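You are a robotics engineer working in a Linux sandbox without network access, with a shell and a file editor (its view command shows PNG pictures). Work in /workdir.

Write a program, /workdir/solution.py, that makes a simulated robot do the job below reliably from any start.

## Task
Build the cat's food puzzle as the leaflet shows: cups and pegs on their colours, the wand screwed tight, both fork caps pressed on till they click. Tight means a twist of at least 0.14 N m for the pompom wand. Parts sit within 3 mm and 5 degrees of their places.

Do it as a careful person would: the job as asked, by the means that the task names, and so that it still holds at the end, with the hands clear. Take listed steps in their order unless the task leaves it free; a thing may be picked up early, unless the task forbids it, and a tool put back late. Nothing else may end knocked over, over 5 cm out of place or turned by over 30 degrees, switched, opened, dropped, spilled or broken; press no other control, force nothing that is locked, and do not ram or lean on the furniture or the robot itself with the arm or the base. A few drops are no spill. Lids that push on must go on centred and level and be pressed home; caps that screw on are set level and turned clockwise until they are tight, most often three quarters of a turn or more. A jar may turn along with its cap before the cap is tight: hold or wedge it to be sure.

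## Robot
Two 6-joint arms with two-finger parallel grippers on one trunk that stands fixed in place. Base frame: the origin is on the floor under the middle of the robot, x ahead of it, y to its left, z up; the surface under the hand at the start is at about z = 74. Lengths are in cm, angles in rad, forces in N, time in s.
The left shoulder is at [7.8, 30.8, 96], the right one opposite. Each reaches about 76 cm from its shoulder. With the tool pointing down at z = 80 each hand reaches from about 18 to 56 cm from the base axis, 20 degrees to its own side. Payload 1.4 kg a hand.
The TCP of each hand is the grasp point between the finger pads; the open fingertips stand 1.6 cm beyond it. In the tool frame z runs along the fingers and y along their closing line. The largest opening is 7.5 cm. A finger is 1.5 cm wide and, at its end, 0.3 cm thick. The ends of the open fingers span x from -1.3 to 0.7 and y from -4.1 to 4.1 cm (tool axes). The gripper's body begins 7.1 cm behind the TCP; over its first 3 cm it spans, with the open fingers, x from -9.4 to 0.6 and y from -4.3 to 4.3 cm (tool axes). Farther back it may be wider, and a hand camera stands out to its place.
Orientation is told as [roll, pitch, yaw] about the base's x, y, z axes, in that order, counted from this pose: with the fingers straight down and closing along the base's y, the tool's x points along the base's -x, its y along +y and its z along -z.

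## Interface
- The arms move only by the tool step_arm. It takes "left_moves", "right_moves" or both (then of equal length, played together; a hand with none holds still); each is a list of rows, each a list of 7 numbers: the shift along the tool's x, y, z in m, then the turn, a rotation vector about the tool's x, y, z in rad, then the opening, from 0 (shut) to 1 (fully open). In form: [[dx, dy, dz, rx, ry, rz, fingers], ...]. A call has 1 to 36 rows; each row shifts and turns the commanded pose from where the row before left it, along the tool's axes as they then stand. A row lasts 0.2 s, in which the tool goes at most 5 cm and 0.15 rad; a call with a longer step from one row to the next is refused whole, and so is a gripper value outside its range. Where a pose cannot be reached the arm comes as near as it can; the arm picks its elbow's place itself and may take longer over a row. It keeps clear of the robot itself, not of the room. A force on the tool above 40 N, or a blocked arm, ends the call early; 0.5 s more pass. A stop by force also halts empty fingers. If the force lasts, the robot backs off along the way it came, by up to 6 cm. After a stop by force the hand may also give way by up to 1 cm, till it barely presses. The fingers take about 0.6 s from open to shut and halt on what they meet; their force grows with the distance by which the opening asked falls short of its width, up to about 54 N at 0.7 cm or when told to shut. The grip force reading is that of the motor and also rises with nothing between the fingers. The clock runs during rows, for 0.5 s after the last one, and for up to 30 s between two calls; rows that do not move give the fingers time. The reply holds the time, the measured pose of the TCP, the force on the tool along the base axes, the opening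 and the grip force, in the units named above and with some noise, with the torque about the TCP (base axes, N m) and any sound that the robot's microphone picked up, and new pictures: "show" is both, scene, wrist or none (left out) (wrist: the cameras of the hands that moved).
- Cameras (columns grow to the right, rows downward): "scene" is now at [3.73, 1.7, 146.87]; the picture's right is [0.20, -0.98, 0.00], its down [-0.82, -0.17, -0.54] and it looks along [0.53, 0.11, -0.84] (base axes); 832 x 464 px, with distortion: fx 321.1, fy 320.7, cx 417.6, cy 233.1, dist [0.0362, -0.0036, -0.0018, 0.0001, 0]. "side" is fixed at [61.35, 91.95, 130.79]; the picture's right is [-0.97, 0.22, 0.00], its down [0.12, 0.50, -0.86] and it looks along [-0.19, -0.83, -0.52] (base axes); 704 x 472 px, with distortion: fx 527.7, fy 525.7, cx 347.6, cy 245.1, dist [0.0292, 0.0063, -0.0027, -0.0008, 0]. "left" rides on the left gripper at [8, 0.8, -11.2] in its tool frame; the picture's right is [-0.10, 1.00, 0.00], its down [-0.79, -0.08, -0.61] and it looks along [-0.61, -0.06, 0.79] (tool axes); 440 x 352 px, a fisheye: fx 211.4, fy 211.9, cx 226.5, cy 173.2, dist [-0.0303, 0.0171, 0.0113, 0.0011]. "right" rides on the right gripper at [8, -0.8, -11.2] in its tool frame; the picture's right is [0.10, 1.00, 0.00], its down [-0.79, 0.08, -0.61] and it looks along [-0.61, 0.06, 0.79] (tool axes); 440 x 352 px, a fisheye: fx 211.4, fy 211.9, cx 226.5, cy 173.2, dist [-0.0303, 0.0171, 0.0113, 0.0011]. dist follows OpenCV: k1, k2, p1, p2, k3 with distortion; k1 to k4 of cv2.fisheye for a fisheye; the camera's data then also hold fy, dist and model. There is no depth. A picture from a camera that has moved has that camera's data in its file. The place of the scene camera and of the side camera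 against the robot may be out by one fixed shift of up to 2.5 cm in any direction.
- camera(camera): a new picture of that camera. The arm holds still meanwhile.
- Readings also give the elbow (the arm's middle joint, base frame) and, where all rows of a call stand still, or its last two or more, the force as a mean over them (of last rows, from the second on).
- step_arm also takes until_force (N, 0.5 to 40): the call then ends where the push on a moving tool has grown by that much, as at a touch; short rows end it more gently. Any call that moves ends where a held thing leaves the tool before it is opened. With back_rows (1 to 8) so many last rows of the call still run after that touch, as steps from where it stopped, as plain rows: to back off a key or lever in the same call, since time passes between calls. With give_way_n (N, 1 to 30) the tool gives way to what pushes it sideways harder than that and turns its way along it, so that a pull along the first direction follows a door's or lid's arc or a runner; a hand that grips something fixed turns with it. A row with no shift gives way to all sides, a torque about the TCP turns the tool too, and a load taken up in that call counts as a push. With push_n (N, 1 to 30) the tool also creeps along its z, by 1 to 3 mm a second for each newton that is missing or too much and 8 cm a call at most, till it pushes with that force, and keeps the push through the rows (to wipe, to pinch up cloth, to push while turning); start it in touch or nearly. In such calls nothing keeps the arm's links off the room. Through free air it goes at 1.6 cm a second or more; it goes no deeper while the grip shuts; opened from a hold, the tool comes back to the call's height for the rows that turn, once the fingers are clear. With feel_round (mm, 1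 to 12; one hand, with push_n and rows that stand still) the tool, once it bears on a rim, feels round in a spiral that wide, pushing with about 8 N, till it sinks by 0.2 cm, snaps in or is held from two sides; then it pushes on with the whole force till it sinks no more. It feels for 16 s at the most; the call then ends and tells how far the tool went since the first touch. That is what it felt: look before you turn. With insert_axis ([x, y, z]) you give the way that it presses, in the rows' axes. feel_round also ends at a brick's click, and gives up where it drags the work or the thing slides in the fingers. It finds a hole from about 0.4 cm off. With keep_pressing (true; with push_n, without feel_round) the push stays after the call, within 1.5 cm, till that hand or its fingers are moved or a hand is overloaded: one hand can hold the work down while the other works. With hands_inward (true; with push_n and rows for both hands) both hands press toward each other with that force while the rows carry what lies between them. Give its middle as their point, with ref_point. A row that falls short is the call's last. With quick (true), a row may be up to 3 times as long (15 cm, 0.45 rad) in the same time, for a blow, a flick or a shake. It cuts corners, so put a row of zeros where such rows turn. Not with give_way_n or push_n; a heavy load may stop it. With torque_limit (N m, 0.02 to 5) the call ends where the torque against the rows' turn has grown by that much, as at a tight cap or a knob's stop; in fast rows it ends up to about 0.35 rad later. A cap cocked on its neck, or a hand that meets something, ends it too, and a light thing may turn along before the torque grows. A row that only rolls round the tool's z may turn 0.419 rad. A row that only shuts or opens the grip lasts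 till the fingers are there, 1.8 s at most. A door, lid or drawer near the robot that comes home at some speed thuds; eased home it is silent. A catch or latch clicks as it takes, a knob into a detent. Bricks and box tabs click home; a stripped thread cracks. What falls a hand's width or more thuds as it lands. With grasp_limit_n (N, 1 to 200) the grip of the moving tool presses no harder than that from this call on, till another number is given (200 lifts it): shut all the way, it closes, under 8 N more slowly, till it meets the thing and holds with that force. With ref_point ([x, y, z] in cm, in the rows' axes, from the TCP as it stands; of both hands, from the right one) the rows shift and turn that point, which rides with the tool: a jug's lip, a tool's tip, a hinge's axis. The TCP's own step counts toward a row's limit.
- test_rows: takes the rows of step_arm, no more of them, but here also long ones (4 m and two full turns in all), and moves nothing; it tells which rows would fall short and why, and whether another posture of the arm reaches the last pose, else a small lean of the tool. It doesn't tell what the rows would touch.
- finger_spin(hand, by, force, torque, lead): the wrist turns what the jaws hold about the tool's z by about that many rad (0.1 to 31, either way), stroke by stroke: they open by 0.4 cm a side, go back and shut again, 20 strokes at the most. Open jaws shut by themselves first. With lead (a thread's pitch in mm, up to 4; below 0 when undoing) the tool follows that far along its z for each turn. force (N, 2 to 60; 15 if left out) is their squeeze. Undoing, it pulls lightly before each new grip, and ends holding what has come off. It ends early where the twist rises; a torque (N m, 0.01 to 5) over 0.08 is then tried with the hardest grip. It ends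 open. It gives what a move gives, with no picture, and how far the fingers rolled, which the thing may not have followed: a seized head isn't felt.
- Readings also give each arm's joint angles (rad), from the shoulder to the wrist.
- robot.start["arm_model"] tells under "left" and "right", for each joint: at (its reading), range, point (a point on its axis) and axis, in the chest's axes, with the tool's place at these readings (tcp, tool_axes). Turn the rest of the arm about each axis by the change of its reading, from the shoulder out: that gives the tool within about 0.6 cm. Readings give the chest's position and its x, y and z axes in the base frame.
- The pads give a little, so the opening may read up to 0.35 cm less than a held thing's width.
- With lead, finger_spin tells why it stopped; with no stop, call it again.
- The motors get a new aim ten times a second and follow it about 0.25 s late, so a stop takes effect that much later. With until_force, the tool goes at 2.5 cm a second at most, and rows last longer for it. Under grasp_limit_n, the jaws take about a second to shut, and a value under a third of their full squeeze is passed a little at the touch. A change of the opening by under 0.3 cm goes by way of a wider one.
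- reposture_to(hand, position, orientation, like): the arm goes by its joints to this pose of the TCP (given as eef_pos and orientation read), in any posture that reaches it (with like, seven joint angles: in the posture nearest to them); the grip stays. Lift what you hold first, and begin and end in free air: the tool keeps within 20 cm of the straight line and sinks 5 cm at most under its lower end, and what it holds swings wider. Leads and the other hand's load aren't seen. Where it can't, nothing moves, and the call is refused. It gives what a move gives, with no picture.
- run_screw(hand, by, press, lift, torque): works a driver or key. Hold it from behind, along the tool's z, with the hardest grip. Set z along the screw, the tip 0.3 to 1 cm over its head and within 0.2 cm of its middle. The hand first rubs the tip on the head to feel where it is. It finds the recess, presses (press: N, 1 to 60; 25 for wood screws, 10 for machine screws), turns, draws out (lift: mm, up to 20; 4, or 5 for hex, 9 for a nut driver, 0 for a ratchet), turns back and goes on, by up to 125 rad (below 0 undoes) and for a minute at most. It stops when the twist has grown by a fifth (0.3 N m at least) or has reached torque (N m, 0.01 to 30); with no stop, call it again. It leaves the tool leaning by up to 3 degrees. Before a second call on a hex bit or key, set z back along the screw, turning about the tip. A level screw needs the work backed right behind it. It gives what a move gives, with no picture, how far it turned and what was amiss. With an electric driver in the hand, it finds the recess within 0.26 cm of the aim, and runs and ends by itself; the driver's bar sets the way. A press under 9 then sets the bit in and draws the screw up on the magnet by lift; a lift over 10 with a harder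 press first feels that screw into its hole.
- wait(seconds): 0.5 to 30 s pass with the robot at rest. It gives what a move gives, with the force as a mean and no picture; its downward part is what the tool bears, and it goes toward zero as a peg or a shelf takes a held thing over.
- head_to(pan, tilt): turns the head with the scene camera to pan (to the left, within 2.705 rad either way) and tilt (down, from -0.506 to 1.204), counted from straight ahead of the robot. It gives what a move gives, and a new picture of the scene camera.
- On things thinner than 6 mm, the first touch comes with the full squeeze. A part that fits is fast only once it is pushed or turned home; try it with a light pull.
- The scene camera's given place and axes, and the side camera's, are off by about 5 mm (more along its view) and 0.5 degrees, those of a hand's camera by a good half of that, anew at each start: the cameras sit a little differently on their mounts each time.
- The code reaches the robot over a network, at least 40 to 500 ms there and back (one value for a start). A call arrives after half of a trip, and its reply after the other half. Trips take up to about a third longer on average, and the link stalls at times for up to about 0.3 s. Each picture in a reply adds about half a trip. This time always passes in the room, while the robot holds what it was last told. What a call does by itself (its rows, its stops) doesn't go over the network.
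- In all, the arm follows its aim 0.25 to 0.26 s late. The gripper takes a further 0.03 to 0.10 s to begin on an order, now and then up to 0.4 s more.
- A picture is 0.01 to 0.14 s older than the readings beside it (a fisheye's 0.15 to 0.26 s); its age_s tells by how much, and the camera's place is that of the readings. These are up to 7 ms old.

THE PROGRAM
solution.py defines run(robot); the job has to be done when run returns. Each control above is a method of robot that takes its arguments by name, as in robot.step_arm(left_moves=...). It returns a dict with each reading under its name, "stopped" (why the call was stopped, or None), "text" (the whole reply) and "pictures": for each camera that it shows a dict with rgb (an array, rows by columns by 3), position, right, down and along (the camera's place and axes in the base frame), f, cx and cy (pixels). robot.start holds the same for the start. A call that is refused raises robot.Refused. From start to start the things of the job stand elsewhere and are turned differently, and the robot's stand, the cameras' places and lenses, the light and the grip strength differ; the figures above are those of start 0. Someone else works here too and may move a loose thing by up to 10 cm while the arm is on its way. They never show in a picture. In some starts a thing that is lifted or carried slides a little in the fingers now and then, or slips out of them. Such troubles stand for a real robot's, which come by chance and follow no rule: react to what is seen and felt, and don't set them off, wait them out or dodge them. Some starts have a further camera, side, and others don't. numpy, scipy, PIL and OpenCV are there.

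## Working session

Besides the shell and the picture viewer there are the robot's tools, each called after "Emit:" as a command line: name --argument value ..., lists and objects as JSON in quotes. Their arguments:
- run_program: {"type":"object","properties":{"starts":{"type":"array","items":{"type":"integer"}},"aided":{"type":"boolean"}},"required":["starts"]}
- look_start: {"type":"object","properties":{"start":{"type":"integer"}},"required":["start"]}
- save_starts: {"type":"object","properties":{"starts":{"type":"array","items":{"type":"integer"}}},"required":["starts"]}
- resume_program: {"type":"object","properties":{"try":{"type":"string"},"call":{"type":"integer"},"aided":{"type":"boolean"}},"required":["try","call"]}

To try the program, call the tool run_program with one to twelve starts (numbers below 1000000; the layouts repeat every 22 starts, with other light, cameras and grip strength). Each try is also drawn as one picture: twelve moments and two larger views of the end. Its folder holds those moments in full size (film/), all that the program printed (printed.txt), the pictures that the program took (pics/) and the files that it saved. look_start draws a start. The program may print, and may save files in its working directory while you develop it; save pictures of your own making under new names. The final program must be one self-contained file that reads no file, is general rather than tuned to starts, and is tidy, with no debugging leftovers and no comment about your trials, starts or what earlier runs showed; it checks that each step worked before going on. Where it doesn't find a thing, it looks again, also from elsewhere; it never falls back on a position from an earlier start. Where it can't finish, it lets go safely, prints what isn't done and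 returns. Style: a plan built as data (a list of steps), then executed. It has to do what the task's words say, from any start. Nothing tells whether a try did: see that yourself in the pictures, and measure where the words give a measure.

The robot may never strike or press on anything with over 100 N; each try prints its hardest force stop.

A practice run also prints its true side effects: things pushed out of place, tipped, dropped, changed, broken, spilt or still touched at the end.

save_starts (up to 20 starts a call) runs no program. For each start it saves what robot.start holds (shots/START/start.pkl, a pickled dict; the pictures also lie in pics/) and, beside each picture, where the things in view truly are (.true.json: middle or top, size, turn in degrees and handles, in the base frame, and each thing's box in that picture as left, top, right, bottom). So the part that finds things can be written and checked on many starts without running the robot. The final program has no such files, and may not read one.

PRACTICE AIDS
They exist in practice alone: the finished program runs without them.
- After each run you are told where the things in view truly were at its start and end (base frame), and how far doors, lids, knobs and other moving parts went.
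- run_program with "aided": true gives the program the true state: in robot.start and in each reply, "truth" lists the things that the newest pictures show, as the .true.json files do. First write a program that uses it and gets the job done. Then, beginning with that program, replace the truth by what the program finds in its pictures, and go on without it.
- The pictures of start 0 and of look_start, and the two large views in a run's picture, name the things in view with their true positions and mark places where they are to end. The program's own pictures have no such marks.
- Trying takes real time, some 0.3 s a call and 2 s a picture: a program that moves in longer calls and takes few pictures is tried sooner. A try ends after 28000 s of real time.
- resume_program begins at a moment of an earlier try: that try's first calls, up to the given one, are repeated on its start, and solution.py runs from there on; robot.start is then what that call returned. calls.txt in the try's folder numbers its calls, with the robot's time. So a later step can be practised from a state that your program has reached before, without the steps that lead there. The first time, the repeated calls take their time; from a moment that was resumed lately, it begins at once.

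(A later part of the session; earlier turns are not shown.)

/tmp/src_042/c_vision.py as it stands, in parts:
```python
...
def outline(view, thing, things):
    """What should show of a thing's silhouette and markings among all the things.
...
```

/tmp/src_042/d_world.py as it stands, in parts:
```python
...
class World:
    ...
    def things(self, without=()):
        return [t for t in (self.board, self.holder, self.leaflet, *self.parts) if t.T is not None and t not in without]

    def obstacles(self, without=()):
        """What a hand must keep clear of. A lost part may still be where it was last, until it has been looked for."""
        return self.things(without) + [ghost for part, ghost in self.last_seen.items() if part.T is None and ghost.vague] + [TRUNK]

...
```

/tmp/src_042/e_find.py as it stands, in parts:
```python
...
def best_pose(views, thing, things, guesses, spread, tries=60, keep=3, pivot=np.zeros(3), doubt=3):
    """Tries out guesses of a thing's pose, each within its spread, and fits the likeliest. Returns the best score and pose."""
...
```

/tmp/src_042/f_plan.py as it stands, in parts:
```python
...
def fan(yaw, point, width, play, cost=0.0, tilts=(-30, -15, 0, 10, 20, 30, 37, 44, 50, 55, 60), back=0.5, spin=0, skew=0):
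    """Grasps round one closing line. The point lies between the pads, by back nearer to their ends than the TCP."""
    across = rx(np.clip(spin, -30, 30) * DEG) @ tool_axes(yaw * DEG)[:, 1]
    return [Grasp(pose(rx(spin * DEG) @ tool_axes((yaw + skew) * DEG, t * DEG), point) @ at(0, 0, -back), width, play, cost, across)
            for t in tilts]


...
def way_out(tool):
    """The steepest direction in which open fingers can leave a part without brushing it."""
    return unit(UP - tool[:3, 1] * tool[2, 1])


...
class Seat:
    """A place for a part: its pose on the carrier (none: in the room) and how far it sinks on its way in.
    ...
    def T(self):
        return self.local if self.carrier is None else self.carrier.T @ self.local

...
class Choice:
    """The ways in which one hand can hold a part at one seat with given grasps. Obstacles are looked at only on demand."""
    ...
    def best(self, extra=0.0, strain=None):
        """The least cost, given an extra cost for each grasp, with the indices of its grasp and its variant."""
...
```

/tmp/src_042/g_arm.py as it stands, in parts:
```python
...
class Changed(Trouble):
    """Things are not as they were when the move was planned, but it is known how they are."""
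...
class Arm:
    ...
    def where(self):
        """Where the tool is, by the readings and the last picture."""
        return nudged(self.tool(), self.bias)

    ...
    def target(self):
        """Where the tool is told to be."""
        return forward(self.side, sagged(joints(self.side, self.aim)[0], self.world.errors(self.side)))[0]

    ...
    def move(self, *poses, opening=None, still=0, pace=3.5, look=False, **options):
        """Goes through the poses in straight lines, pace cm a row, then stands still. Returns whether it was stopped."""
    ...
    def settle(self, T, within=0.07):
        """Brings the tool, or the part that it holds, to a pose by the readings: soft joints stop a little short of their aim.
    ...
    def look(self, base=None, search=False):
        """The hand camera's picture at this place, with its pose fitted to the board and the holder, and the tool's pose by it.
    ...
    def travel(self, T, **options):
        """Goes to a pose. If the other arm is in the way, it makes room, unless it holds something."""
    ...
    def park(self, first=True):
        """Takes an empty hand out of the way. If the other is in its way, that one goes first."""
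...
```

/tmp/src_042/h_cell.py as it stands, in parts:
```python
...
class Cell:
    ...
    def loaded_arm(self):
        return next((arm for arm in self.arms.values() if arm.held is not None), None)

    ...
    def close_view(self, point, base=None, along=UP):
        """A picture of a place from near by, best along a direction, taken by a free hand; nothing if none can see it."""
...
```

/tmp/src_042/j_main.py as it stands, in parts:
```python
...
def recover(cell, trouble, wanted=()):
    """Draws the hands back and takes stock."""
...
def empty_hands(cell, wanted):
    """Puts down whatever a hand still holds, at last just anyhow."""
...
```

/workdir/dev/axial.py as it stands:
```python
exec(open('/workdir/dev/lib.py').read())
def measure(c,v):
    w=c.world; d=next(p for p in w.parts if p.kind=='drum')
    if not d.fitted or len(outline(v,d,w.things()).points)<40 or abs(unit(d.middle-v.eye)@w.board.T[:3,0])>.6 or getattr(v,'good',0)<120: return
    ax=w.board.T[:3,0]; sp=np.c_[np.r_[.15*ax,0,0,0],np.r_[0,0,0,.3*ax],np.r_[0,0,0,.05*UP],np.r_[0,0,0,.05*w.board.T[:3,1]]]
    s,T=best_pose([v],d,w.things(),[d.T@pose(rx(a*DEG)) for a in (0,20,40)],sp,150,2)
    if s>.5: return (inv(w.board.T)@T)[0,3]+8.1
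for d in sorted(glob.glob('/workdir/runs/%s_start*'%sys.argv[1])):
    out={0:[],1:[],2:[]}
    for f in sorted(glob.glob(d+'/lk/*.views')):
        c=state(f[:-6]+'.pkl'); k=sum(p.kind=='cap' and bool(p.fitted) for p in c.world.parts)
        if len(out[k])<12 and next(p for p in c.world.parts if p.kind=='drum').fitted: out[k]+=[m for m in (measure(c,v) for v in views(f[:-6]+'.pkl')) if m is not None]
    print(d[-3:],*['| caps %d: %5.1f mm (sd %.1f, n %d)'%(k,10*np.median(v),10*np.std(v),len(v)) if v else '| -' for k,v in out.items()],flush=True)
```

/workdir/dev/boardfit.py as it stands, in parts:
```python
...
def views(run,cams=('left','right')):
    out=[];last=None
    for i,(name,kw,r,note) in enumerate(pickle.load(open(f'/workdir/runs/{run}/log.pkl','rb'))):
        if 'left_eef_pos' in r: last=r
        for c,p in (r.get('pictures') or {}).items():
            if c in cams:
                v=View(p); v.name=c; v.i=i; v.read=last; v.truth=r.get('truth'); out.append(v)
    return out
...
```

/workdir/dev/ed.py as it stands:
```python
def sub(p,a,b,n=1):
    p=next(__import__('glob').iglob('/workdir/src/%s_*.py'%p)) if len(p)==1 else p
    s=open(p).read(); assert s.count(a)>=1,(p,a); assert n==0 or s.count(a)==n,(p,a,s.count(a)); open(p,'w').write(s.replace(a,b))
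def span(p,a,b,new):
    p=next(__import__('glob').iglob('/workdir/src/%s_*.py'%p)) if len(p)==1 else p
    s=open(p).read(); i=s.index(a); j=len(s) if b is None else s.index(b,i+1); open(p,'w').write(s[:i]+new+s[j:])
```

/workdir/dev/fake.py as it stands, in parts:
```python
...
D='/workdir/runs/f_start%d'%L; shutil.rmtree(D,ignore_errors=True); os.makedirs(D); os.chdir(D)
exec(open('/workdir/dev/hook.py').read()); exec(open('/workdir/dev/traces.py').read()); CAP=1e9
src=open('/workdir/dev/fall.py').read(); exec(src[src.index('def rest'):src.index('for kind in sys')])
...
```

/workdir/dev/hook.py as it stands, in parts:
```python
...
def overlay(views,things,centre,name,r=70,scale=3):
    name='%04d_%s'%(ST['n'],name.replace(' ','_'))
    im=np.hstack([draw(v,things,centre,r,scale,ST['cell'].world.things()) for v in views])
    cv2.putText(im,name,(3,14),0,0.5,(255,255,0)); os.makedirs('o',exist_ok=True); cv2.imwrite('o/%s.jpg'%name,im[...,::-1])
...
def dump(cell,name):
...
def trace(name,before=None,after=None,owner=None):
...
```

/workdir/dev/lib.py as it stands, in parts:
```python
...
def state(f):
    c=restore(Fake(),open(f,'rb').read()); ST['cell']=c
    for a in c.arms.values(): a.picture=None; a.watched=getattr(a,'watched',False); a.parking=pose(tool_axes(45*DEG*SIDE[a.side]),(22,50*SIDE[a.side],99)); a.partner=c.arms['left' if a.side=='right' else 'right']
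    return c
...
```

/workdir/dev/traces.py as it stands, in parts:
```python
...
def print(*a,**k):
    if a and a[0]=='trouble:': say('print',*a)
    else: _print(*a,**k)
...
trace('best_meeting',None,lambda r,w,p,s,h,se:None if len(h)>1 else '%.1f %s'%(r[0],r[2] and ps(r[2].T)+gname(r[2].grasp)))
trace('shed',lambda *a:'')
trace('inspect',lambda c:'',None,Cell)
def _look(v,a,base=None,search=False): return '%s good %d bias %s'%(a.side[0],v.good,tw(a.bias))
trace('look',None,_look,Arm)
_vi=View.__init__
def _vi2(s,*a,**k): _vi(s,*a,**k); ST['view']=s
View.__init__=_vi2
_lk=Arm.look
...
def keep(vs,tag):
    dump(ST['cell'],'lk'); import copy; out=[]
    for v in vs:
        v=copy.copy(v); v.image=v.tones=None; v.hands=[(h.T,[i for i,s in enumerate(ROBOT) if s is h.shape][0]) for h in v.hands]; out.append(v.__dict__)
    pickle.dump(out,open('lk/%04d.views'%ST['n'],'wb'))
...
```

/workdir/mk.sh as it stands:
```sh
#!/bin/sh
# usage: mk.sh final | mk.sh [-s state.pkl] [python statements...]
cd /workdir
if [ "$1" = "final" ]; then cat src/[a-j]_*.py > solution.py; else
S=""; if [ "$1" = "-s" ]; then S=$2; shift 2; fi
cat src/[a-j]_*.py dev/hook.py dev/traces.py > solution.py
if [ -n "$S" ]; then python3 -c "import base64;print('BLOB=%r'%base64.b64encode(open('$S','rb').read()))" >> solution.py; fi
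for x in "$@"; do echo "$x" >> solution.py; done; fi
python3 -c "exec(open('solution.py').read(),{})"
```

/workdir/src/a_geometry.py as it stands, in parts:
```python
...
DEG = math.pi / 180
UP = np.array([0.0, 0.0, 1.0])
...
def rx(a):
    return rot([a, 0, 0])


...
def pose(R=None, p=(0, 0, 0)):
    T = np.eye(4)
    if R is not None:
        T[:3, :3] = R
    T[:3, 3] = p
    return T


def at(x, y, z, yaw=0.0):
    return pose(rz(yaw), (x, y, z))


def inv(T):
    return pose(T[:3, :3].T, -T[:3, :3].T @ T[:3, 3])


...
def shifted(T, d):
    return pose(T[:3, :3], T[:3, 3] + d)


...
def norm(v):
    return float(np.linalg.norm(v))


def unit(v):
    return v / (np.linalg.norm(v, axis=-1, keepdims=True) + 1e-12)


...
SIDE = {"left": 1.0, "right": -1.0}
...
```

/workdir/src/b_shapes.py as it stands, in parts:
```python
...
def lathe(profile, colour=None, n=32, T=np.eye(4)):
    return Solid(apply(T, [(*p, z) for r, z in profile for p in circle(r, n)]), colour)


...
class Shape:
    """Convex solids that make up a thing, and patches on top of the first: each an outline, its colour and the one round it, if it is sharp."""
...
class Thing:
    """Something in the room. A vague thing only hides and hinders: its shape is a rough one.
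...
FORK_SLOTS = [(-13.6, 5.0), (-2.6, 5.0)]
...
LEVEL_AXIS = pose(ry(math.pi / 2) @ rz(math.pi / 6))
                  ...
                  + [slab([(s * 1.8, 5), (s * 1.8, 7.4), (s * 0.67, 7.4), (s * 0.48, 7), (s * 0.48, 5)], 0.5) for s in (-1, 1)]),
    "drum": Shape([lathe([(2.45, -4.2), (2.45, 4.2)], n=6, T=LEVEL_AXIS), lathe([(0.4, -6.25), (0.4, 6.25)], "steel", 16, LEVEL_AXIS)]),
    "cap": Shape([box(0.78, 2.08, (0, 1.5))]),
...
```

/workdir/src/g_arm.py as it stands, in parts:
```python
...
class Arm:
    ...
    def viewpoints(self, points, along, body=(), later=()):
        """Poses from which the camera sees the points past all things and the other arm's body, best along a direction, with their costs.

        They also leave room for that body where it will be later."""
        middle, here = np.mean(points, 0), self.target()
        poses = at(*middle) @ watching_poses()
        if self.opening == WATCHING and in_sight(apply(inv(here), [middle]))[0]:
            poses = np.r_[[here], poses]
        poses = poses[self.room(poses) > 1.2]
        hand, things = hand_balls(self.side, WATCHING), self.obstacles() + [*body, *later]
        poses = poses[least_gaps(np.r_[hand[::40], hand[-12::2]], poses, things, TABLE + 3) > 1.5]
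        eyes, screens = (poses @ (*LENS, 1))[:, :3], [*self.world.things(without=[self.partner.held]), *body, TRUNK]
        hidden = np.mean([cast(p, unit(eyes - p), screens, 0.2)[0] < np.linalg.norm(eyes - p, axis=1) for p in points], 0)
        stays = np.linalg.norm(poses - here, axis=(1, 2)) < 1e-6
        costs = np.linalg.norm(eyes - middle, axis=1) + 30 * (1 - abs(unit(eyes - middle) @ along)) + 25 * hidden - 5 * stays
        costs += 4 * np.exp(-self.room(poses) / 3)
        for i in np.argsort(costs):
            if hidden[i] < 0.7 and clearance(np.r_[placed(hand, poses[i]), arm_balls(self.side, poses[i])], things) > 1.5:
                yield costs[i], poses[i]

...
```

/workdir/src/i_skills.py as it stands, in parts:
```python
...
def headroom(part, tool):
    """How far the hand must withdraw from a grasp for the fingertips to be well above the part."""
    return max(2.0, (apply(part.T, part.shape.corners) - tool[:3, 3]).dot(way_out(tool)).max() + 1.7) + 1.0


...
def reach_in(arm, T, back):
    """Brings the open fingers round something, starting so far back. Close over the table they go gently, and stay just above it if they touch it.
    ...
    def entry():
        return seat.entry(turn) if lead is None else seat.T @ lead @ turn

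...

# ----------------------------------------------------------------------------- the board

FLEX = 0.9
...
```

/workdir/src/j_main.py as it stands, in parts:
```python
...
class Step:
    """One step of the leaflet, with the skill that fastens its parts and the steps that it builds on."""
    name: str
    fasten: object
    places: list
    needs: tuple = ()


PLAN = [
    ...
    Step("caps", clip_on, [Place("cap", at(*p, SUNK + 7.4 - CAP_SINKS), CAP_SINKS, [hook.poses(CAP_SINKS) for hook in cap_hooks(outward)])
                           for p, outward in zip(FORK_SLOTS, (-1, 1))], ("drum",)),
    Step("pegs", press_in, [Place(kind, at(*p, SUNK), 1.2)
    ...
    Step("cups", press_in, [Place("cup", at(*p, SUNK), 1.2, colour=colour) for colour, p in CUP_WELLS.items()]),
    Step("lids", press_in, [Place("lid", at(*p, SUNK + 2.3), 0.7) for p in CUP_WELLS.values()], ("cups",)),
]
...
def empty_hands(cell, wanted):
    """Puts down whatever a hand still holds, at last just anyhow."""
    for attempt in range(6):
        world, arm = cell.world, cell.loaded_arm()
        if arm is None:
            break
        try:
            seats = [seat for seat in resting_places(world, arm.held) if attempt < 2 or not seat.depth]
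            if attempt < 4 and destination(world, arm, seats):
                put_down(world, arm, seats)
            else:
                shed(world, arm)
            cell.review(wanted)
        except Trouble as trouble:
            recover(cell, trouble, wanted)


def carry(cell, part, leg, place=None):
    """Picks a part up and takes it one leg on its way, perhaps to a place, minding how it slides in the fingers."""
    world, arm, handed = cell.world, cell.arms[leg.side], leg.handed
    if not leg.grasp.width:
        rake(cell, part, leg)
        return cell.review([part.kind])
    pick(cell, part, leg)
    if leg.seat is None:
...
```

```bash
cd /workdir; cat > /tmp/t6.py <<'EOF'
src=open('/workdir/dev/axial.py').read(); exec(src[:src.index('for d in sorted')].replace('>.6 or','>.8 or'))
for r in sys.argv[1:]:
    out=[]
    for f in sorted(glob.glob('/workdir/runs/%s/lk/*.views'%r)):
        c=state(f[:-6]+'.pkl'); w=c.world; d=next(p for p in w.parts if p.kind=='drum')
        if sum(p.kind=='cap' and bool(p.fitted) for p in w.parts)==2:
            for v in views(f[:-6]+'.pkl'):
                m=measure(c,v)
                if m is not None: out.append((int(f[-10:-6]),10*m,unit(d.middle-v.eye)@w.board.T[:3,0],norm(d.middle-v.eye)))
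    o=np.array(out); print(r,len(o))
    for lo,hi in((-.8,-.5),(-.5,-.2),(-.2,.2),(.2,.5),(.5,.8)):
        k=(o[:,2]>=lo)&(o[:,2]<hi)
        if k.any(): print('   view',lo,hi,'n',k.sum(),'median %.1f'%np.median(o[k,1]),'mad %.1f'%np.median(abs(o[k,1]-np.median(o[k,1]))),'last',o[k][-3:,:2].round(1).tolist())
EOF
python3 /tmp/t6.py 042_start131 041_start120 042_start122 > /tmp/a1 & python3 /tmp/t6.py 042_start126 042_start124 042_start133; wait; cat /tmp/a1
```

```text
042_start126 36
   view -0.8 -0.5 n 7 median -2.1 mad 0.8 last [[591.0, -2.1], [603.0, -1.3], [803.0, 1.2]]
   view -0.2 0.2 n 12 median 0.1 mad 0.4 last [[779.0, 0.4], [793.0, 0.1], [793.0, 1.1]]
   view 0.2 0.5 n 6 median -0.4 mad 0.4 last [[744.0, -0.4], [747.0, -0.4], [761.0, -0.9]]
   view 0.5 0.8 n 11 median 0.3 mad 1.4 last [[712.0, 2.3], [716.0, -0.7], [728.0, -1.4]]
042_start124 21
   view -0.8 -0.5 n 2 median -2.0 mad 0.6 last [[592.0, -1.4], [710.0, -2.6]]
   view -0.2 0.2 n 9 median 0.2 mad 0.3 last [[350.0, 0.0], [361.0, 0.5], [361.0, 0.1]]
   view 0.2 0.5 n 7 median 0.8 mad 0.3 last [[579.0, 0.8], [592.0, 4.4], [661.0, 4.7]]
   view 0.5 0.8 n 3 median 3.2 mad 0.3 last [[279.0, 1.3], [630.0, 3.2], [647.0, 3.5]]
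042_start133 17
   view -0.8 -0.5 n 5 median -2.6 mad 0.2 last [[468.0, -2.9], [471.0, -2.6], [481.0, -2.4]]
   view -0.5 -0.2 n 1 median -5.3 mad 0.0 last [[306.0, -5.3]]
   view -0.2 0.2 n 5 median -2.0 mad 0.2 last [[362.0, -2.0], [549.0, -1.9], [595.0, -1.9]]
   view 0.2 0.5 n 4 median -2.1 mad 0.1 last [[662.0, -2.0], [670.0, -2.1], [678.0, -0.1]]
   view 0.5 0.8 n 2 median -0.1 mad 1.0 last [[306.0, 1.0], [446.0, -1.1]]
042_start131 19
   view -0.8 -0.5 n 6 median -1.0 mad 1.9 last [[605.0, 0.9], [610.0, -0.6], [628.0, 1.2]]
   view -0.2 0.2 n 9 median -3.4 mad 0.7 last [[799.0, -2.6], [804.0, -2.7], [815.0, -2.9]]
   view 0.2 0.5 n 1 median -2.1 mad 0.0 last [[672.0, -2.1]]
   view 0.5 0.8 n 3 median -2.6 mad 0.1 last [[395.0, -3.3], [541.0, -2.6], [545.0, -2.5]]
041_start120 23
   view -0.8 -0.5 n 9 median -2.9 mad 0.5 last [[559.0, -3.6], [562.0, -2.9], [575.0, -3.7]]
   view -0.5 -0.2 n 3 median -4.8 mad 0.4 last [[357.0, -5.3], [357.0, -4.8], [478.0, -0.7]]
   view -0.2 0.2 n 9 median -1.7 mad 0.4 last [[720.0, -1.7], [733.0, -1.0], [745.0, -1.5]]
   view 0.2 0.5 n 1 median -0.7 mad 0.0 last [[752.0, -0.7]]
   view 0.5 0.8 n 1 median -2.8 mad 0.0 last [[506.0, -2.8]]
042_start122 12
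   view -0.8 -0.5 n 3 median -1.8 mad 0.1 last [[507.0, -1.8], [533.0, -1.9], [695.0, 0.6]]
   view -0.5 -0.2 n 2 median -2.6 mad 3.0 last [[347.0, 0.4], [347.0, -5.7]]
   view -0.2 0.2 n 7 median -2.1 mad 0.7 last [[709.0, -1.4], [723.0, -2.1], [736.0, -1.9]]
```

```bash
cd /workdir; cat > /tmp/t7.py <<'EOF'
exec(open('/workdir/dev/lib.py').read())
data=[]
for r in ['042_start131','041_start120','042_start122','042_start126','042_start124','042_start133','042_start123','042_start127']:
    for f in sorted(glob.glob('/workdir/runs/%s/lk/*.views'%r))[::2]:
        c=state(f[:-6]+'.pkl'); w=c.world; d=next(p for p in w.parts if p.kind=='drum')
        if sum(p.kind=='cap' and bool(p.fitted) for p in w.parts)==2:
            for v in views(f[:-6]+'.pkl'):
                k=unit(d.middle-v.eye)@w.board.T[:3,0]
                if len(outline(v,d,w.things()).points)>40 and abs(k)<.8 and v.good>120: data.append((r,w,d,v,k))
print(len(data))
for R,h,ch in eval(sys.argv[1]):
    sh=Shape([lathe([(R-ch,-h),(R,ch-h),(R,h-ch),(R-ch,h)] if ch else [(R,-h),(R,h)], n=6, T=LEVEL_AXIS), lathe([(0.4, -6.25), (0.4, 6.25)], "steel", 16, LEVEL_AXIS)]); o={}
    for r,w,d,v,k in data:
        d.shape=sh; ax=w.board.T[:3,0]; sp=np.c_[np.r_[.15*ax,0,0,0],np.r_[0,0,0,.3*ax],np.r_[0,0,0,.05*UP],np.r_[0,0,0,.05*w.board.T[:3,1]]]
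        s,T=best_pose([v],d,w.things(),[d.T@pose(rx(a*DEG)) for a in (0,20,40)],sp,150,2)
        if s>.4: o.setdefault(r,[]).append((s,10*((inv(w.board.T)@T)[0,3]+8.1),k))
    A=np.vstack([np.array(v)-(0,np.median(np.array(v)[abs(np.array(v)[:,2])<.3,1]),0) for v in o.values()])
    print(R,h,ch,'score %.3f'%A[:,0].mean(),len(A),*['[%.1f: %.1f±%.1f]'%(lo,np.median(A[k,1]),np.std(A[k,1])) for lo,hi in((-.8,-.5),(-.5,-.2),(-.2,.2),(.2,.5),(.5,.8)) for k in[(A[:,2]>=lo)&(A[:,2]<hi)]],flush=True)
EOF
python3 /tmp/t7.py '[(2.45,4.2,0),(2.45,4.1,0),(2.45,4.0,0),(2.45,4.3,0)]' > /tmp/a1 & python3 /tmp/t7.py '[(2.35,4.1,0),(2.55,4.1,0),(2.45,4.2,0.12),(2.5,4.2,0.2)]'; wait; cat /tmp/a1
```

```text
137
2.35 4.1 0 score 0.576 127 [-0.8: -2.4±2.4] [-0.5: -3.1±3.4] [-0.2: 0.0±1.3] [0.2: 0.0±1.5] [0.5: -0.2±2.3]
2.55 4.1 0 score 0.576 128 [-0.8: -2.4±2.6] [-0.5: -2.5±2.9] [-0.2: 0.0±1.4] [0.2: 0.2±1.8] [0.5: 1.1±3.0]
2.45 4.2 0.12 score 0.653 130 [-0.8: -2.3±2.7] [-0.5: -3.0±3.1] [-0.2: 0.0±1.5] [0.2: 0.1±1.8] [0.5: 0.9±3.3]
2.5 4.2 0.2 score 0.619 129 [-0.8: -2.4±2.8] [-0.5: -4.2±3.5] [-0.2: 0.0±1.5] [0.2: 0.6±1.9] [0.5: 2.1±3.5]
137
2.45 4.2 0 score 0.654 129 [-0.8: -1.3±2.3] [-0.5: -1.5±2.9] [-0.2: 0.0±1.0] [0.2: 0.0±1.6] [0.5: 0.2±2.2]
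2.45 4.1 0 score 0.637 131 [-0.8: -2.6±2.4] [-0.5: -2.7±3.1] [-0.2: 0.0±1.3] [0.2: 0.1±2.0] [0.5: 0.4±3.3]
2.45 4.0 0 score 0.635 126 [-0.8: -3.6±2.9] [-0.5: -3.8±2.8] [-0.2: 0.0±1.6] [0.2: -0.2±2.2] [0.5: -0.3±3.3]
2.45 4.3 0 score 0.658 128 [-0.8: -0.1±2.2] [-0.5: -1.7±2.6] [-0.2: 0.0±1.1] [0.2: 0.7±1.8] [0.5: 0.7±1.5]
```

```bash
cd /workdir; python3 /tmp/t7.py '[(2.45,4.4,0),(2.45,4.5,0),(2.45,4.6,0)]' > /tmp/a1 & python3 /tmp/t7.py '[(2.45,4.4,0.1),(2.45,4.5,0.1),(2.42,4.5,0.06)]'; wait; cat /tmp/a1
```

```text
137
2.45 4.4 0.1 score 0.659 129 [-0.8: 0.3±1.9] [-0.5: -0.1±2.2] [-0.2: 0.0±1.3] [0.2: 1.0±2.0] [0.5: 1.3±1.9]
2.45 4.5 0.1 score 0.656 127 [-0.8: 1.4±2.2] [-0.5: 1.1±1.6] [-0.2: 0.0±1.7] [0.2: 0.5±2.0] [0.5: 1.8±1.6]
2.42 4.5 0.06 score 0.644 128 [-0.8: 1.6±2.0] [-0.5: 1.3±2.7] [-0.2: 0.0±1.9] [0.2: 0.4±2.2] [0.5: 1.6±2.4]
137
2.45 4.4 0 score 0.649 131 [-0.8: 1.5±2.2] [-0.5: -0.1±2.9] [-0.2: 0.0±1.4] [0.2: 1.3±2.1] [0.5: 1.3±1.3]
2.45 4.5 0 score 0.655 128 [-0.8: 1.6±2.4] [-0.5: 1.3±3.3] [-0.2: 0.0±2.0] [0.2: -0.1±2.2] [0.5: 1.5±1.9]
2.45 4.6 0 score 0.639 129 [-0.8: 2.8±2.7] [-0.5: 1.4±2.4] [-0.2: 0.0±2.6] [0.2: -0.3±2.8] [0.5: 0.9±2.4]
```

```bash
cd /workdir; cat > /tmp/e5.py <<'EOF'
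exec(open('/workdir/dev/ed.py').read())
sub('b','lathe([(2.45, -4.2), (2.45, 4.2)]','lathe([(2.45, -4.3), (2.45, 4.3)]')
sub('i','''# ----------------------------------------------------------------------------- the board
''','''# ----------------------------------------------------------------------------- the drum

CENTRED = 0.15


def drum_offset(cell, drum):
    """How far along its axle the drum lies from the middle between the forks, by two pictures from square to the axle."""
    world, offsets, weights = cell.world, [0.0], [1e-3]
    axle, across = world.board.T[:3, :2].T
    spread = np.c_[np.r_[0.15 * axle, 0, 0, 0], np.r_[0, 0, 0, 0.3 * axle], np.r_[0, 0, 0, 0.05 * across], np.r_[0, 0, 0, 0.05 * UP]]
    for s in (1, -1):
        view = cell.close_view(drum.middle, world.board, 3 * UP + 2 * s * across)
        if view is not None:
            score, T = best_pose([view], drum, world.things(), [drum.T @ pose(rx(a * DEG)) for a in (0, 20, 40)], spread, 300)
            if score > 0.4:
                offsets.append((T - drum.T)[:3, 3] @ axle)
                weights.append(1 / (0.1 + (unit(drum.middle - view.eye) @ axle) ** 2))
    return np.average(offsets, weights=weights)


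def slide_drum(cell, drum, by):
    """Grips the drum lightly and slides it along its axle."""
    world, board, grasps = cell.world, cell.world.board, fan(0, (0, 0, 0), 4.9, 1.4, tilts=(-15, 0, 15, 30, 40, 48, 55))
    choices = [Choice(world, side, "drum", Seat(board.T @ drum.fitted.local), grasps, world.obstacles(without=[drum])) for side in SIDE]
    (cost, g, s), choice = min(((c.best(), c) for c in choices), key=lambda entry: entry[0][0])
    if np.isinf(cost):
        raise Changed("no hand has room to centre the drum")
    arm, G = cell.arms[choice.side], inv(board.T) @ choice.tools[g, s]
    back = headroom(drum, board.T @ G) * way_out(board.T @ G)
    arm.partner.park()
    arm.travel(shifted(board.T @ G, back), opening=6.3, look=True)
    arm.look(board, search=True)
    reach_in(arm, board.T @ G, back)
    arm.move(opening=0, still=1, grasp_limit_n=12, look=True)
    arm.look()
    goal = at(by, 0, 0) @ inv(board.T) @ arm.where()
    for _ in range(2):
        arm.settle(board.T @ goal, 0.05)
        arm.look()
    arm.move(opening=6.3, still=2)
    arm.move(shifted(arm.target(), back), pace=1.0)


def centre_drum(cell):
    """The drum has end play, and shifts as the caps go on: brings it to the middle between its forks."""
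    drum = next(part for part in cell.world.parts if part.kind == "drum")
    for _ in range(3):
        if not drum.fitted or abs(offset := drum_offset(cell, drum)) < CENTRED:
            break
        slide_drum(cell, drum, -offset)


# ----------------------------------------------------------------------------- the board
''')
sub('j','''with the skill that fastens its parts and the steps that it builds on."""''','''with the skill that fastens its parts, the steps that it builds on and what is seen to afterwards."""''')
sub('j','''    needs: tuple = ()
''','''    needs: tuple = ()
    finish: object = None
''')
sub('j','''zip(FORK_SLOTS, (-1, 1))], ("drum",)),''','''zip(FORK_SLOTS, (-1, 1))], ("drum",), centre_drum),''')
sub('j','''("cups",)),''','''("cups",), centre_drum),''')
sub('j','''            recover(cell, trouble, wanted)
    empty_hands(cell, wanted)


def build''','''            recover(cell, trouble, wanted)
    empty_hands(cell, wanted)
    try:
        if step.finish and not cell.loaded_arm():
            step.finish(cell)
    except Trouble as trouble:
        recover(cell, trouble)


def build''')
sub('g','''        They also leave room for that body where it will be later."""''','''        The longer that direction's vector, the more it counts. The poses also leave room for the body where it will be later."""''')
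sub('/workdir/dev/traces.py',"trace('shed',lambda *a:'')\n","""trace('shed',lambda *a:'')
trace('drum_offset',lambda c,d:dump(c,'st'),lambda r,*a:'%.1f mm'%(10*r)); trace('slide_drum',lambda *a:'')
def _bp(r,vs,t,th,g,*a,**k):
    if t.kind=='drum' and t.fitted and len(g)==3 and r[1] is not None:
        ax=ST['cell'].world.board.T[:3,0]; keep(vs,'ax'); overlay(vs,[Thing('drum',t.shape,t.colour,r[1])],t.middle,'axial',110,2); return 'score %.2f off %.1f cos %.2f far %.0f'%(r[0],10*(r[1]-t.T)[:3,3]@ax,unit(t.middle-vs[0].eye)@ax,norm(t.middle-vs[0].eye))
trace('best_pose',None,_bp)
""")
EOF
python3 /tmp/e5.py; (timeout 560 python3 dev/fake.py 21 0.0 1 'ONLY=["wand","forks","drum","caps"]' 'CENTRED=-1' > /tmp/fk1.txt 2>&1 &  timeout 560 python3 dev/fake.py 15 0 2 'CENTRED=-1' > /tmp/fk2.txt 2>&1; wait); tail -n 3 /tmp/fk1.txt /tmp/fk2.txt | cut -c1-200; for l in 21 15; do grep -a -E '!!!!|END|next_carry.*none|best_pose|drum_offset|slide_drum|Error' runs/f_start$l/say.txt | cut -c1-160; done; grep -a "==== pegs" runs/042_start1{22,31,30}/say.txt runs/041_start120/say.txt
```

```text
==> /tmp/fk1.txt <==
not done: pegs, fences, cups, lids
21 truly off: [('fence', '(48.3 -19.3 74.4 y-89 l0)'), ('fence', '(48.3 -23.3 74.4 y-89 l0)'), ('fence', '(48.4 -27.3 74.4 y-89 l0)'), ('tall peg', '(56.8 -19.1 74.4 y-89 l0)'), ('tall peg', '(57.0 -2

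==> /tmp/fk2.txt <==
the puzzle is built
15 truly off: []
 209  444s    = best_pose score 0.96 off 0.1 cos 0.34 far 16
 210  451s    = best_pose score 0.96 off 0.1 cos 0.08 far 15
 210  451s   = drum_offset 0.1 mm
 210  451s   slide_drum 
 219  468s    = best_pose score 0.96 off 0.0 cos 0.34 far 16
 220  475s    = best_pose score 0.96 off 0.1 cos 0.08 far 15
 220  475s   = drum_offset 0.1 mm
 220  475s   slide_drum 
 229  491s    = best_pose score 0.96 off 0.0 cos 0.34 far 16
 230  498s    = best_pose score 0.96 off 0.1 cos 0.08 far 15
 230  498s   = drum_offset 0.1 mm
 230  498s   slide_drum 
 244  547s  recover !!!! Trouble: not every part is in its place
 248  562s    = best_pose score 0.96 off 0.1 cos 0.34 far 16
 249  569s    = best_pose score 0.96 off 0.1 cos 0.08 far 15
 249  569s   = drum_offset 0.1 mm
 249  569s   slide_drum 
 258  586s    = best_pose score 0.96 off 0.1 cos 0.34 far 16
 259  593s    = best_pose score 0.96 off 0.1 cos 0.08 far 15
 259  593s   = drum_offset 0.1 mm
 259  593s   slide_drum 
 268  610s    = best_pose score 0.96 off 0.1 cos 0.34 far 16
 269  617s    = best_pose score 0.96 off 0.1 cos 0.08 far 15
 269  617s   = drum_offset 0.1 mm
 269  617s   slide_drum 
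 283  665s  recover !!!! Trouble: not every part is in its place
 285  670s  END cpu 65 wall 66
 214  434s    = best_pose score 0.93 off 0.1 cos 0.13 far 16
 217  451s    = best_pose score 0.91 off 0.1 cos -0.03 far 15
 217  451s   = drum_offset 0.1 mm
 217  451s   slide_drum 
 228  480s    = best_pose score 0.93 off 0.0 cos 0.13 far 16
 231  498s    = best_pose score 0.91 off 0.1 cos -0.03 far 15
 231  498s   = drum_offset 0.1 mm
 231  498s   slide_drum 
 242  527s    = best_pose score 0.94 off 0.0 cos 0.13 far 16
 245  544s    = best_pose score 0.91 off 0.1 cos -0.03 far 15
 245  544s   = drum_offset 0.1 mm
 245  544s   slide_drum 
 613 1184s    = best_pose score 0.94 off 0.0 cos 0.13 far 16
 616 1202s    = best_pose score 0.91 off 0.2 cos -0.03 far 15
 616 1202s   = drum_offset 0.1 mm
 616 1202s   slide_drum 
 627 1231s    = best_pose score 0.95 off 0.0 cos 0.13 far 16
 630 1249s    = best_pose score 0.91 off 0.2 cos -0.03 far 15
 630 1249s   = drum_offset 0.1 mm
 630 1249s   slide_drum 
 641 1278s    = best_pose score 0.95 off 0.1 cos 0.13 far 16
 644 1295s    = best_pose score 0.91 off 0.1 cos -0.03 far 15
 644 1295s   = drum_offset 0.1 mm
 644 1295s   slide_drum 
 666 1382s  END cpu 119 wall 120
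runs/042_start122/say.txt: 347  957s  carry_out ======== pegs
runs/042_start131/say.txt: 395  787s  carry_out ======== pegs
runs/042_start130/say.txt: 335  730s  carry_out ======== pegs
runs/041_start120/say.txt: 357 1076s  carry_out ======== pegs
```

```bash
cd /workdir; ./mk.sh -s runs/042_start131/st/0395.pkl 'ONLY=["caps"]' 'PATIENCE=0' 'VERBOSE=True' 'Cell.inspect=lambda s:None' 'PLAN[3].finish=lambda c:(centre_drum(c),slide_drum(c,next(p for p in c.world.parts if p.kind=="drum"),0.35),centre_drum(c))'
```

```text
(no output)
```

Emit:
resume_program --try "042_start131" --call 395

```text
start 131: the program ran to its end; ended at 972 s after 69 calls; force stops 0; side effects: none; picture: runs/043_start131/film.png
truly, at the start (base frame, cm): puzzle board middle [56.6, 0.9, 75.6], turned -87.0 degrees; treat cup middle [35.3, 10.6, 75.5], turned -135.0 degrees; cup lid middle [30.4, 32.5, 75.5], turned 67.0 degrees; treat cup middle [56.3, 33.4, 75.5], turned -143.0 degrees; cup lid middle [44.7, 30.3, 75.5], turned -27.0 degrees; treat cup middle [47.0, 22.4, 75.5], turned 164.0 degrees; cup lid middle [61.4, 48.8, 75.5], turned -176.0 degrees; wavy fence middle [47.5, -20.5, 76.6], turned -90.0 degrees; wavy fence middle [47.5, -24.5, 76.6], turned -90.0 degrees; wavy fence middle [47.5, -28.5, 76.6], turned -90.0 degrees; tall peg middle [60.5, -22.8, 77.9], turned -90.0 degrees; tall peg middle [56.0, -20.5, 77.9], turned -90.0 degrees; tall peg middle [56.0, -29.7, 77.9], turned -90.0 degrees; short peg middle [36.5, -39.2, 76.2], turned 20.0 degrees; short peg middle [66.7, -27.3, 76.2], turned 40.0 degrees; drum fork middle [47.5, -33.5, 78.1], turned -90.0 degrees
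truly, at the end (base frame, cm): puzzle board middle [44.3, 0.7, 75.6], turned -89.0 degrees; treat cup middle [36.8, 26.2, 75.5], turned -110.0 degrees; cup lid middle [30.4, 32.5, 75.5], turned 67.0 degrees; treat cup middle [56.3, 33.4, 75.5], turned -143.0 degrees; cup lid middle [44.7, 30.3, 75.5], turned -27.0 degrees; treat cup middle [47.0, 22.4, 75.5], turned 164.0 degrees; cup lid middle [61.4, 48.8, 75.5], turned -176.0 degrees; wavy fence middle [47.5, -20.5, 76.6], turned -90.0 degrees; wavy fence middle [47.5, -24.5, 76.6], turned -90.0 degrees; wavy fence middle [47.5, -28.5, 76.6], turned -90.0 degrees; tall peg middle [60.5, -22.8, 77.9], turned -90.0 degrees; tall peg middle [56.0, -20.5, 77.9], turned -90.0 degrees; tall peg middle [56.0, -29.7, 77.9], turned -90.0 degrees; short peg middle [36.5, -39.2, 76.2], turned 20.0 degrees; short peg middle [66.7, -27.3, 76.2], turned 40.0 degrees; drum fork middle [49.1, 14.4, 78.9], turned 91.0 degrees
not done: pegs, fences, cups, lids
```

```bash
cd /workdir; cut -c1-170 runs/043*/say.txt | grep -a -v "^      " | head -90
```

```text
 395    0s  carry_out ======== caps
 397  793s    mv lag [ 0.42  1.71 -0.63] F [0.0, 0.8, -0.8] Tq [-0.02, -0.02, -0.01] w 1.02 0.0 
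 399  805s    mv lag [-0.89 -4.81 -1.27] F [0.1, -1.0, -0.4] Tq [-0.02, -0.01, -0.01] w 0.93 0.0 
 399  805s    = look l good 185 bias [-0.1 -0.0 -0.2]d [-0.5 -2.2 0.9]mm
 399  805s    = best_pose score 0.66 off -4.0 cos 0.00 far 17
 400  812s    mv lag [-2.79 -5.26  0.54] F [-2.8, 2.2, -0.2] Tq [0.03, -0.05, 0.01] w 0.93 0.0 
 400  812s    = look l good 316 bias [0.2 0.0 -0.1]d [-0.4 0.4 -0.7]mm
 400  812s    = best_pose score 0.52 off -2.1 cos 0.10 far 15
 400  812s   = drum_offset -3.1 mm
 400  812s   slide_drum 
 401  817s    mv lag [-1.3  -5.14 -0.77] F [0.1, 0.1, 0.1] Tq [0.0, 0.0, 0.01] w 6.27 0.1 
 401  817s    = look l good 398 bias [0.0 -0.0 -0.1]d [-0.3 -0.6 -0.0]mm
 402  818s     mv lag [-1.88 -5.74  0.06] F [-0.1, -0.7, 1.3] Tq [0.05, 0.01, 0.02] w 6.27 0.1 
 403  821s     mv lag [-2.76 -4.43  0.2 ] F [-0.8, -0.1, -0.2] Tq [0.01, 0.03, 0.0] w 6.27 0.0 
 404  822s      mv lag [-2.39 -5.15  0.95] F [-2.5, 0.7, -0.2] Tq [0.03, 0.02, 0.0] w 6.27 0.0 
 404  822s    = reach_in miss [0.1 0.2 -0.0]d [-0.2 0.5 -0.8]mm
 405  824s    mv lag [-2.28 -4.86  0.98] F [-0.7, 0.5, -0.8] Tq [0.0, -0.02, -0.02] w 4.41 15.1 
 405  824s    = look l good 282 bias [0.0 -0.0 0.1]d [0.4 0.7 -0.0]mm
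 406  825s     mv lag [-2.1  -4.53  0.97] F [-2.3, 1.0, -0.2] Tq [-0.04, -0.03, -0.01] w 4.41 14.7 
 407  826s     mv lag [-2.12 -4.53  0.87] F [-1.4, 0.8, 0.4] Tq [0.0, -0.02, 0.0] w 4.41 14.9 
 407  826s    = look l good 279 bias [0.1 -0.1 0.2]d [0.9 1.5 0.2]mm
 408  827s     mv lag [-2.46 -5.41  0.6 ] F [-0.9, 1.2, -0.8] Tq [-0.01, 0.0, 0.0] w 4.41 14.4 
 409  828s     mv lag [-2.56 -5.41  0.14] F [1.5, 0.1, 2.7] Tq [-0.04, -0.01, -0.01] w 4.41 14.3 
 410  829s     mv lag [-2.46 -5.41  0.23] F [1.4, 1.5, 2.3] Tq [-0.01, 0.01, 0.0] w 4.41 14.6 
 410  829s    = look l good 284 bias [0.1 -0.1 0.2]d [1.0 1.5 -0.1]mm
 411  830s    mv lag [-1.77 -4.49  1.  ] F [0.3, -0.6, -0.2] Tq [-0.01, 0.03, -0.03] w 6.3 0.2 
 412  831s    mv lag [-1.49 -5.63  1.42] F [0.7, -0.8, 0.1] Tq [0.0, 0.0, 0.0] w 6.3 0.1 
 414  842s    mv lag [-0.68 -4.02 -0.34] F [0.7, -0.5, 0.4] Tq [0.03, -0.02, 0.0] w 1.05 0.0 
 414  842s    = look l good 177 bias [-0.1 -0.0 -0.2]d [-0.5 -2.0 0.7]mm
 414  842s    = best_pose score 0.59 off -2.9 cos 0.00 far 17
 415  850s    mv lag [-1.81 -4.71 -0.57] F [-0.2, -0.5, 0.2] Tq [0.06, 0.02, 0.01] w 1.05 0.1 
 415  850s    = look l good 311 bias [0.2 0.0 0.0]d [0.1 0.8 -0.6]mm
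 415  850s    = best_pose score 0.52 off -1.5 cos 0.10 far 15
 415  850s   = drum_offset -2.2 mm
 415  850s   slide_drum 
 416  855s    mv lag [-1.3  -4.56 -0.09] F [0.2, -0.7, 0.3] Tq [-0.01, 0.02, -0.01] w 6.3 0.1 
 416  855s    = look l good 380 bias [0.0 -0.0 -0.1]d [-0.4 -0.4 0.3]mm
 417  856s     mv lag [-1.51 -4.57  0.74] F [-0.5, 0.3, -0.8] Tq [0.02, 0.03, -0.02] w 6.3 0.1 
 418  859s     mv lag [-2.86 -5.03 -1.69] F [0.2, -0.7, -0.1] Tq [-0.01, 0.02, 0.0] w 6.3 0.1 
 419  859s      mv lag [-2.41 -4.98 -0.49] F [1.0, -0.1, -0.8] Tq [0.0, 0.01, 0.01] w 6.3 0.1 
 419  859s    = reach_in miss [0.0 0.1 0.2]d [-0.2 0.0 -0.8]mm
 420  862s    mv lag [-2.32 -4.98 -0.2 ] F [0.5, -0.6, -0.1] Tq [0.0, 0.03, 0.0] w 4.41 13.5 
 420  862s    = look l good 274 bias [0.1 -0.0 0.1]d [0.6 1.1 -0.1]mm
 421  863s     mv lag [-2.16 -6.16  0.19] F [-1.3, 0.9, 0.0] Tq [0.0, -0.03, -0.02] w 4.41 12.7 
 422  864s     mv lag [-1.92 -5.78 -0.18] F [-1.7, 1.3, -0.5] Tq [0.03, -0.03, -0.02] w 4.41 13.2 
 423  864s     mv lag [-1.91 -5.78 -0.08] F [-1.9, -0.1, -0.8] Tq [-0.02, 0.02, -0.01] w 4.41 13.0 
 423  864s    = look l good 277 bias [0.1 -0.0 0.2]d [0.9 1.7 0.1]mm
 424  865s     mv lag [-2.16 -5.51  0.08] F [-1.7, 0.6, 0.0] Tq [-0.01, 0.0, -0.05] w 4.4 13.3 
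 425  866s     mv lag [-2.16 -5.51  0.08] F [-1.1, 1.4, -0.3] Tq [-0.01, 0.0, -0.03] w 4.4 12.8 
 425  866s    = look l good 283 bias [0.1 -0.0 0.2]d [0.7 1.4 0.1]mm
 426  868s    mv lag [-1.97 -5.61 -0.13] F [0.5, 0.6, 0.3] Tq [-0.01, 0.0, -0.02] w 6.32 0.0 
 427  869s    mv lag [-2.24 -4.51  2.12] F [-0.7, 1.2, -0.8] Tq [-0.03, -0.01, -0.03] w 6.32 0.1 
 429  881s    mv lag [-2.48 -2.81 -2.03] F [-0.7, -0.4, 0.4] Tq [0.01, -0.01, 0.01] w 1.03 0.1 
 429  881s    = look l good 183 bias [-0.1 -0.0 -0.2]d [-0.3 -1.8 0.5]mm
 429  881s    = best_pose score 0.58 off -1.2 cos -0.01 far 17
 430  888s    mv lag [-2.52 -4.78 -0.32] F [-0.3, 0.9, 0.4] Tq [-0.03, -0.03, 0.04] w 1.03 0.1 
 430  888s    = look l good 310 bias [0.1 -0.0 0.0]d [0.2 0.7 -0.4]mm
 430  888s    = best_pose score 0.49 off 0.9 cos 0.10 far 15
 430  888s   = drum_offset -0.2 mm
 430  888s   slide_drum 
 431  894s    mv lag [-1.26 -4.08  0.48] F [-0.1, 0.5, 0.3] Tq [-0.05, -0.01, 0.01] w 6.27 0.0 
 431  894s    = look l good 379 bias [0.0 0.0 -0.1]d [-0.5 -0.5 0.1]mm
 432  894s     mv lag [-2.51 -4.6   0.71] F [-0.9, 1.1, -0.3] Tq [0.01, 0.01, 0.0] w 6.27 0.1 
 433  897s     mv lag [-2.89 -3.44 -0.12] F [-1.3, 0.4, 0.6] Tq [0.01, 0.02, -0.04] w 6.27 0.1 
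 434  898s      mv lag [-3.05 -3.42  0.31] F [0.1, -0.1, 0.4] Tq [-0.03, 0.03, -0.03] w 6.27 0.1 
 434  898s    = reach_in miss [0.0 0.1 0.0]d [0.2 -0.2 -0.3]mm
 435  900s    mv lag [-2.05 -3.3   1.09] F [0.8, 0.3, -1.2] Tq [0.03, 0.01, 0.0] w 4.43 13.8 
 435  900s    = look l good 277 bias [0.1 -0.0 0.1]d [0.6 1.2 -0.1]mm
 436  901s     mv lag [-2.07 -3.73  0.9 ] F [-1.5, 0.9, 0.8] Tq [0.02, 0.0, -0.01] w 4.43 13.3 
 437  902s     mv lag [-2.29 -3.87  0.67] F [-2.3, 1.5, 0.7] Tq [0.02, -0.01, 0.02] w 4.43 14.2 
 438  903s     mv lag [-2.39 -3.77  0.68] F [-0.2, 0.1, -0.6] Tq [0.04, -0.03, -0.02] w 4.43 13.5 
 438  903s    = look l good 281 bias [0.1 -0.0 0.2]d [0.6 1.5 0.1]mm
 439  904s     mv lag [-1.89 -4.21  0.83] F [1.3, 0.4, 2.0] Tq [-0.02, 0.02, -0.06] w 4.39 12.4 
 440  904s     mv lag [-1.47 -4.17  0.78] F [-0.8, 0.1, 0.1] Tq [0.0, 0.04, 0.0] w 4.39 11.8 
 441  905s     mv lag [-1.47 -4.18  0.79] F [-0.5, 0.8, -0.3] Tq [-0.01, -0.03, -0.04] w 4.39 11.4 
 441  905s    = look l good 278 bias [0.1 -0.0 0.1]d [0.6 1.3 -0.1]mm
 442  906s    mv lag [-1.56 -4.38  0.79] F [-0.1, 0.4, 0.6] Tq [0.02, 0.01, -0.02] w 6.27 0.0 
 443  908s    mv lag [-3.18 -4.29  3.33] F [-1.0, 0.2, 0.5] Tq [-0.03, 0.0, -0.02] w 6.27 0.0 
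 445  919s    mv lag [-0.92 -6.54  1.19] F [-0.1, -0.3, 1.3] Tq [0.01, -0.01, 0.02] w 1.05 0.0 
 445  919s    = look l good 179 bias [-0.1 -0.0 -0.2]d [-0.5 -2.0 0.5]mm
 445  919s    = best_pose score 0.68 off 2.6 cos 0.01 far 17
 446  926s    mv lag [-2.62 -5.34  0.19] F [-0.2, -0.2, 0.4] Tq [0.03, -0.02, 0.01] w 1.05 0.1 
 446  926s    = look l good 315 bias [0.1 -0.0 0.0]d [0.1 0.5 -0.2]mm
 446  926s    = best_pose score 0.56 off 2.4 cos 0.10 far 15
 446  926s   = drum_offset 2.5 mm
 446  926s   slide_drum 
 447  932s    mv lag [-1.65 -4.57  0.25] F [0.6, -1.1, 0.6] Tq [0.0, 0.04, -0.02] w 6.34 0.1 
 447  932s    = look l good 392 bias [0.0 0.0 -0.1]d [-0.5 -0.4 0.2]mm
 448  933s     mv lag [-2.22 -4.66  1.14] F [-2.6, 0.9, -1.1] Tq [-0.01, -0.02, 0.02] w 6.34 0.0 
 449  935s     mv lag [-2.9  -4.88 -1.61] F [0.6, 0.9, -0.1] Tq [-0.02, 0.03, 0.02] w 6.34 0.1 
```

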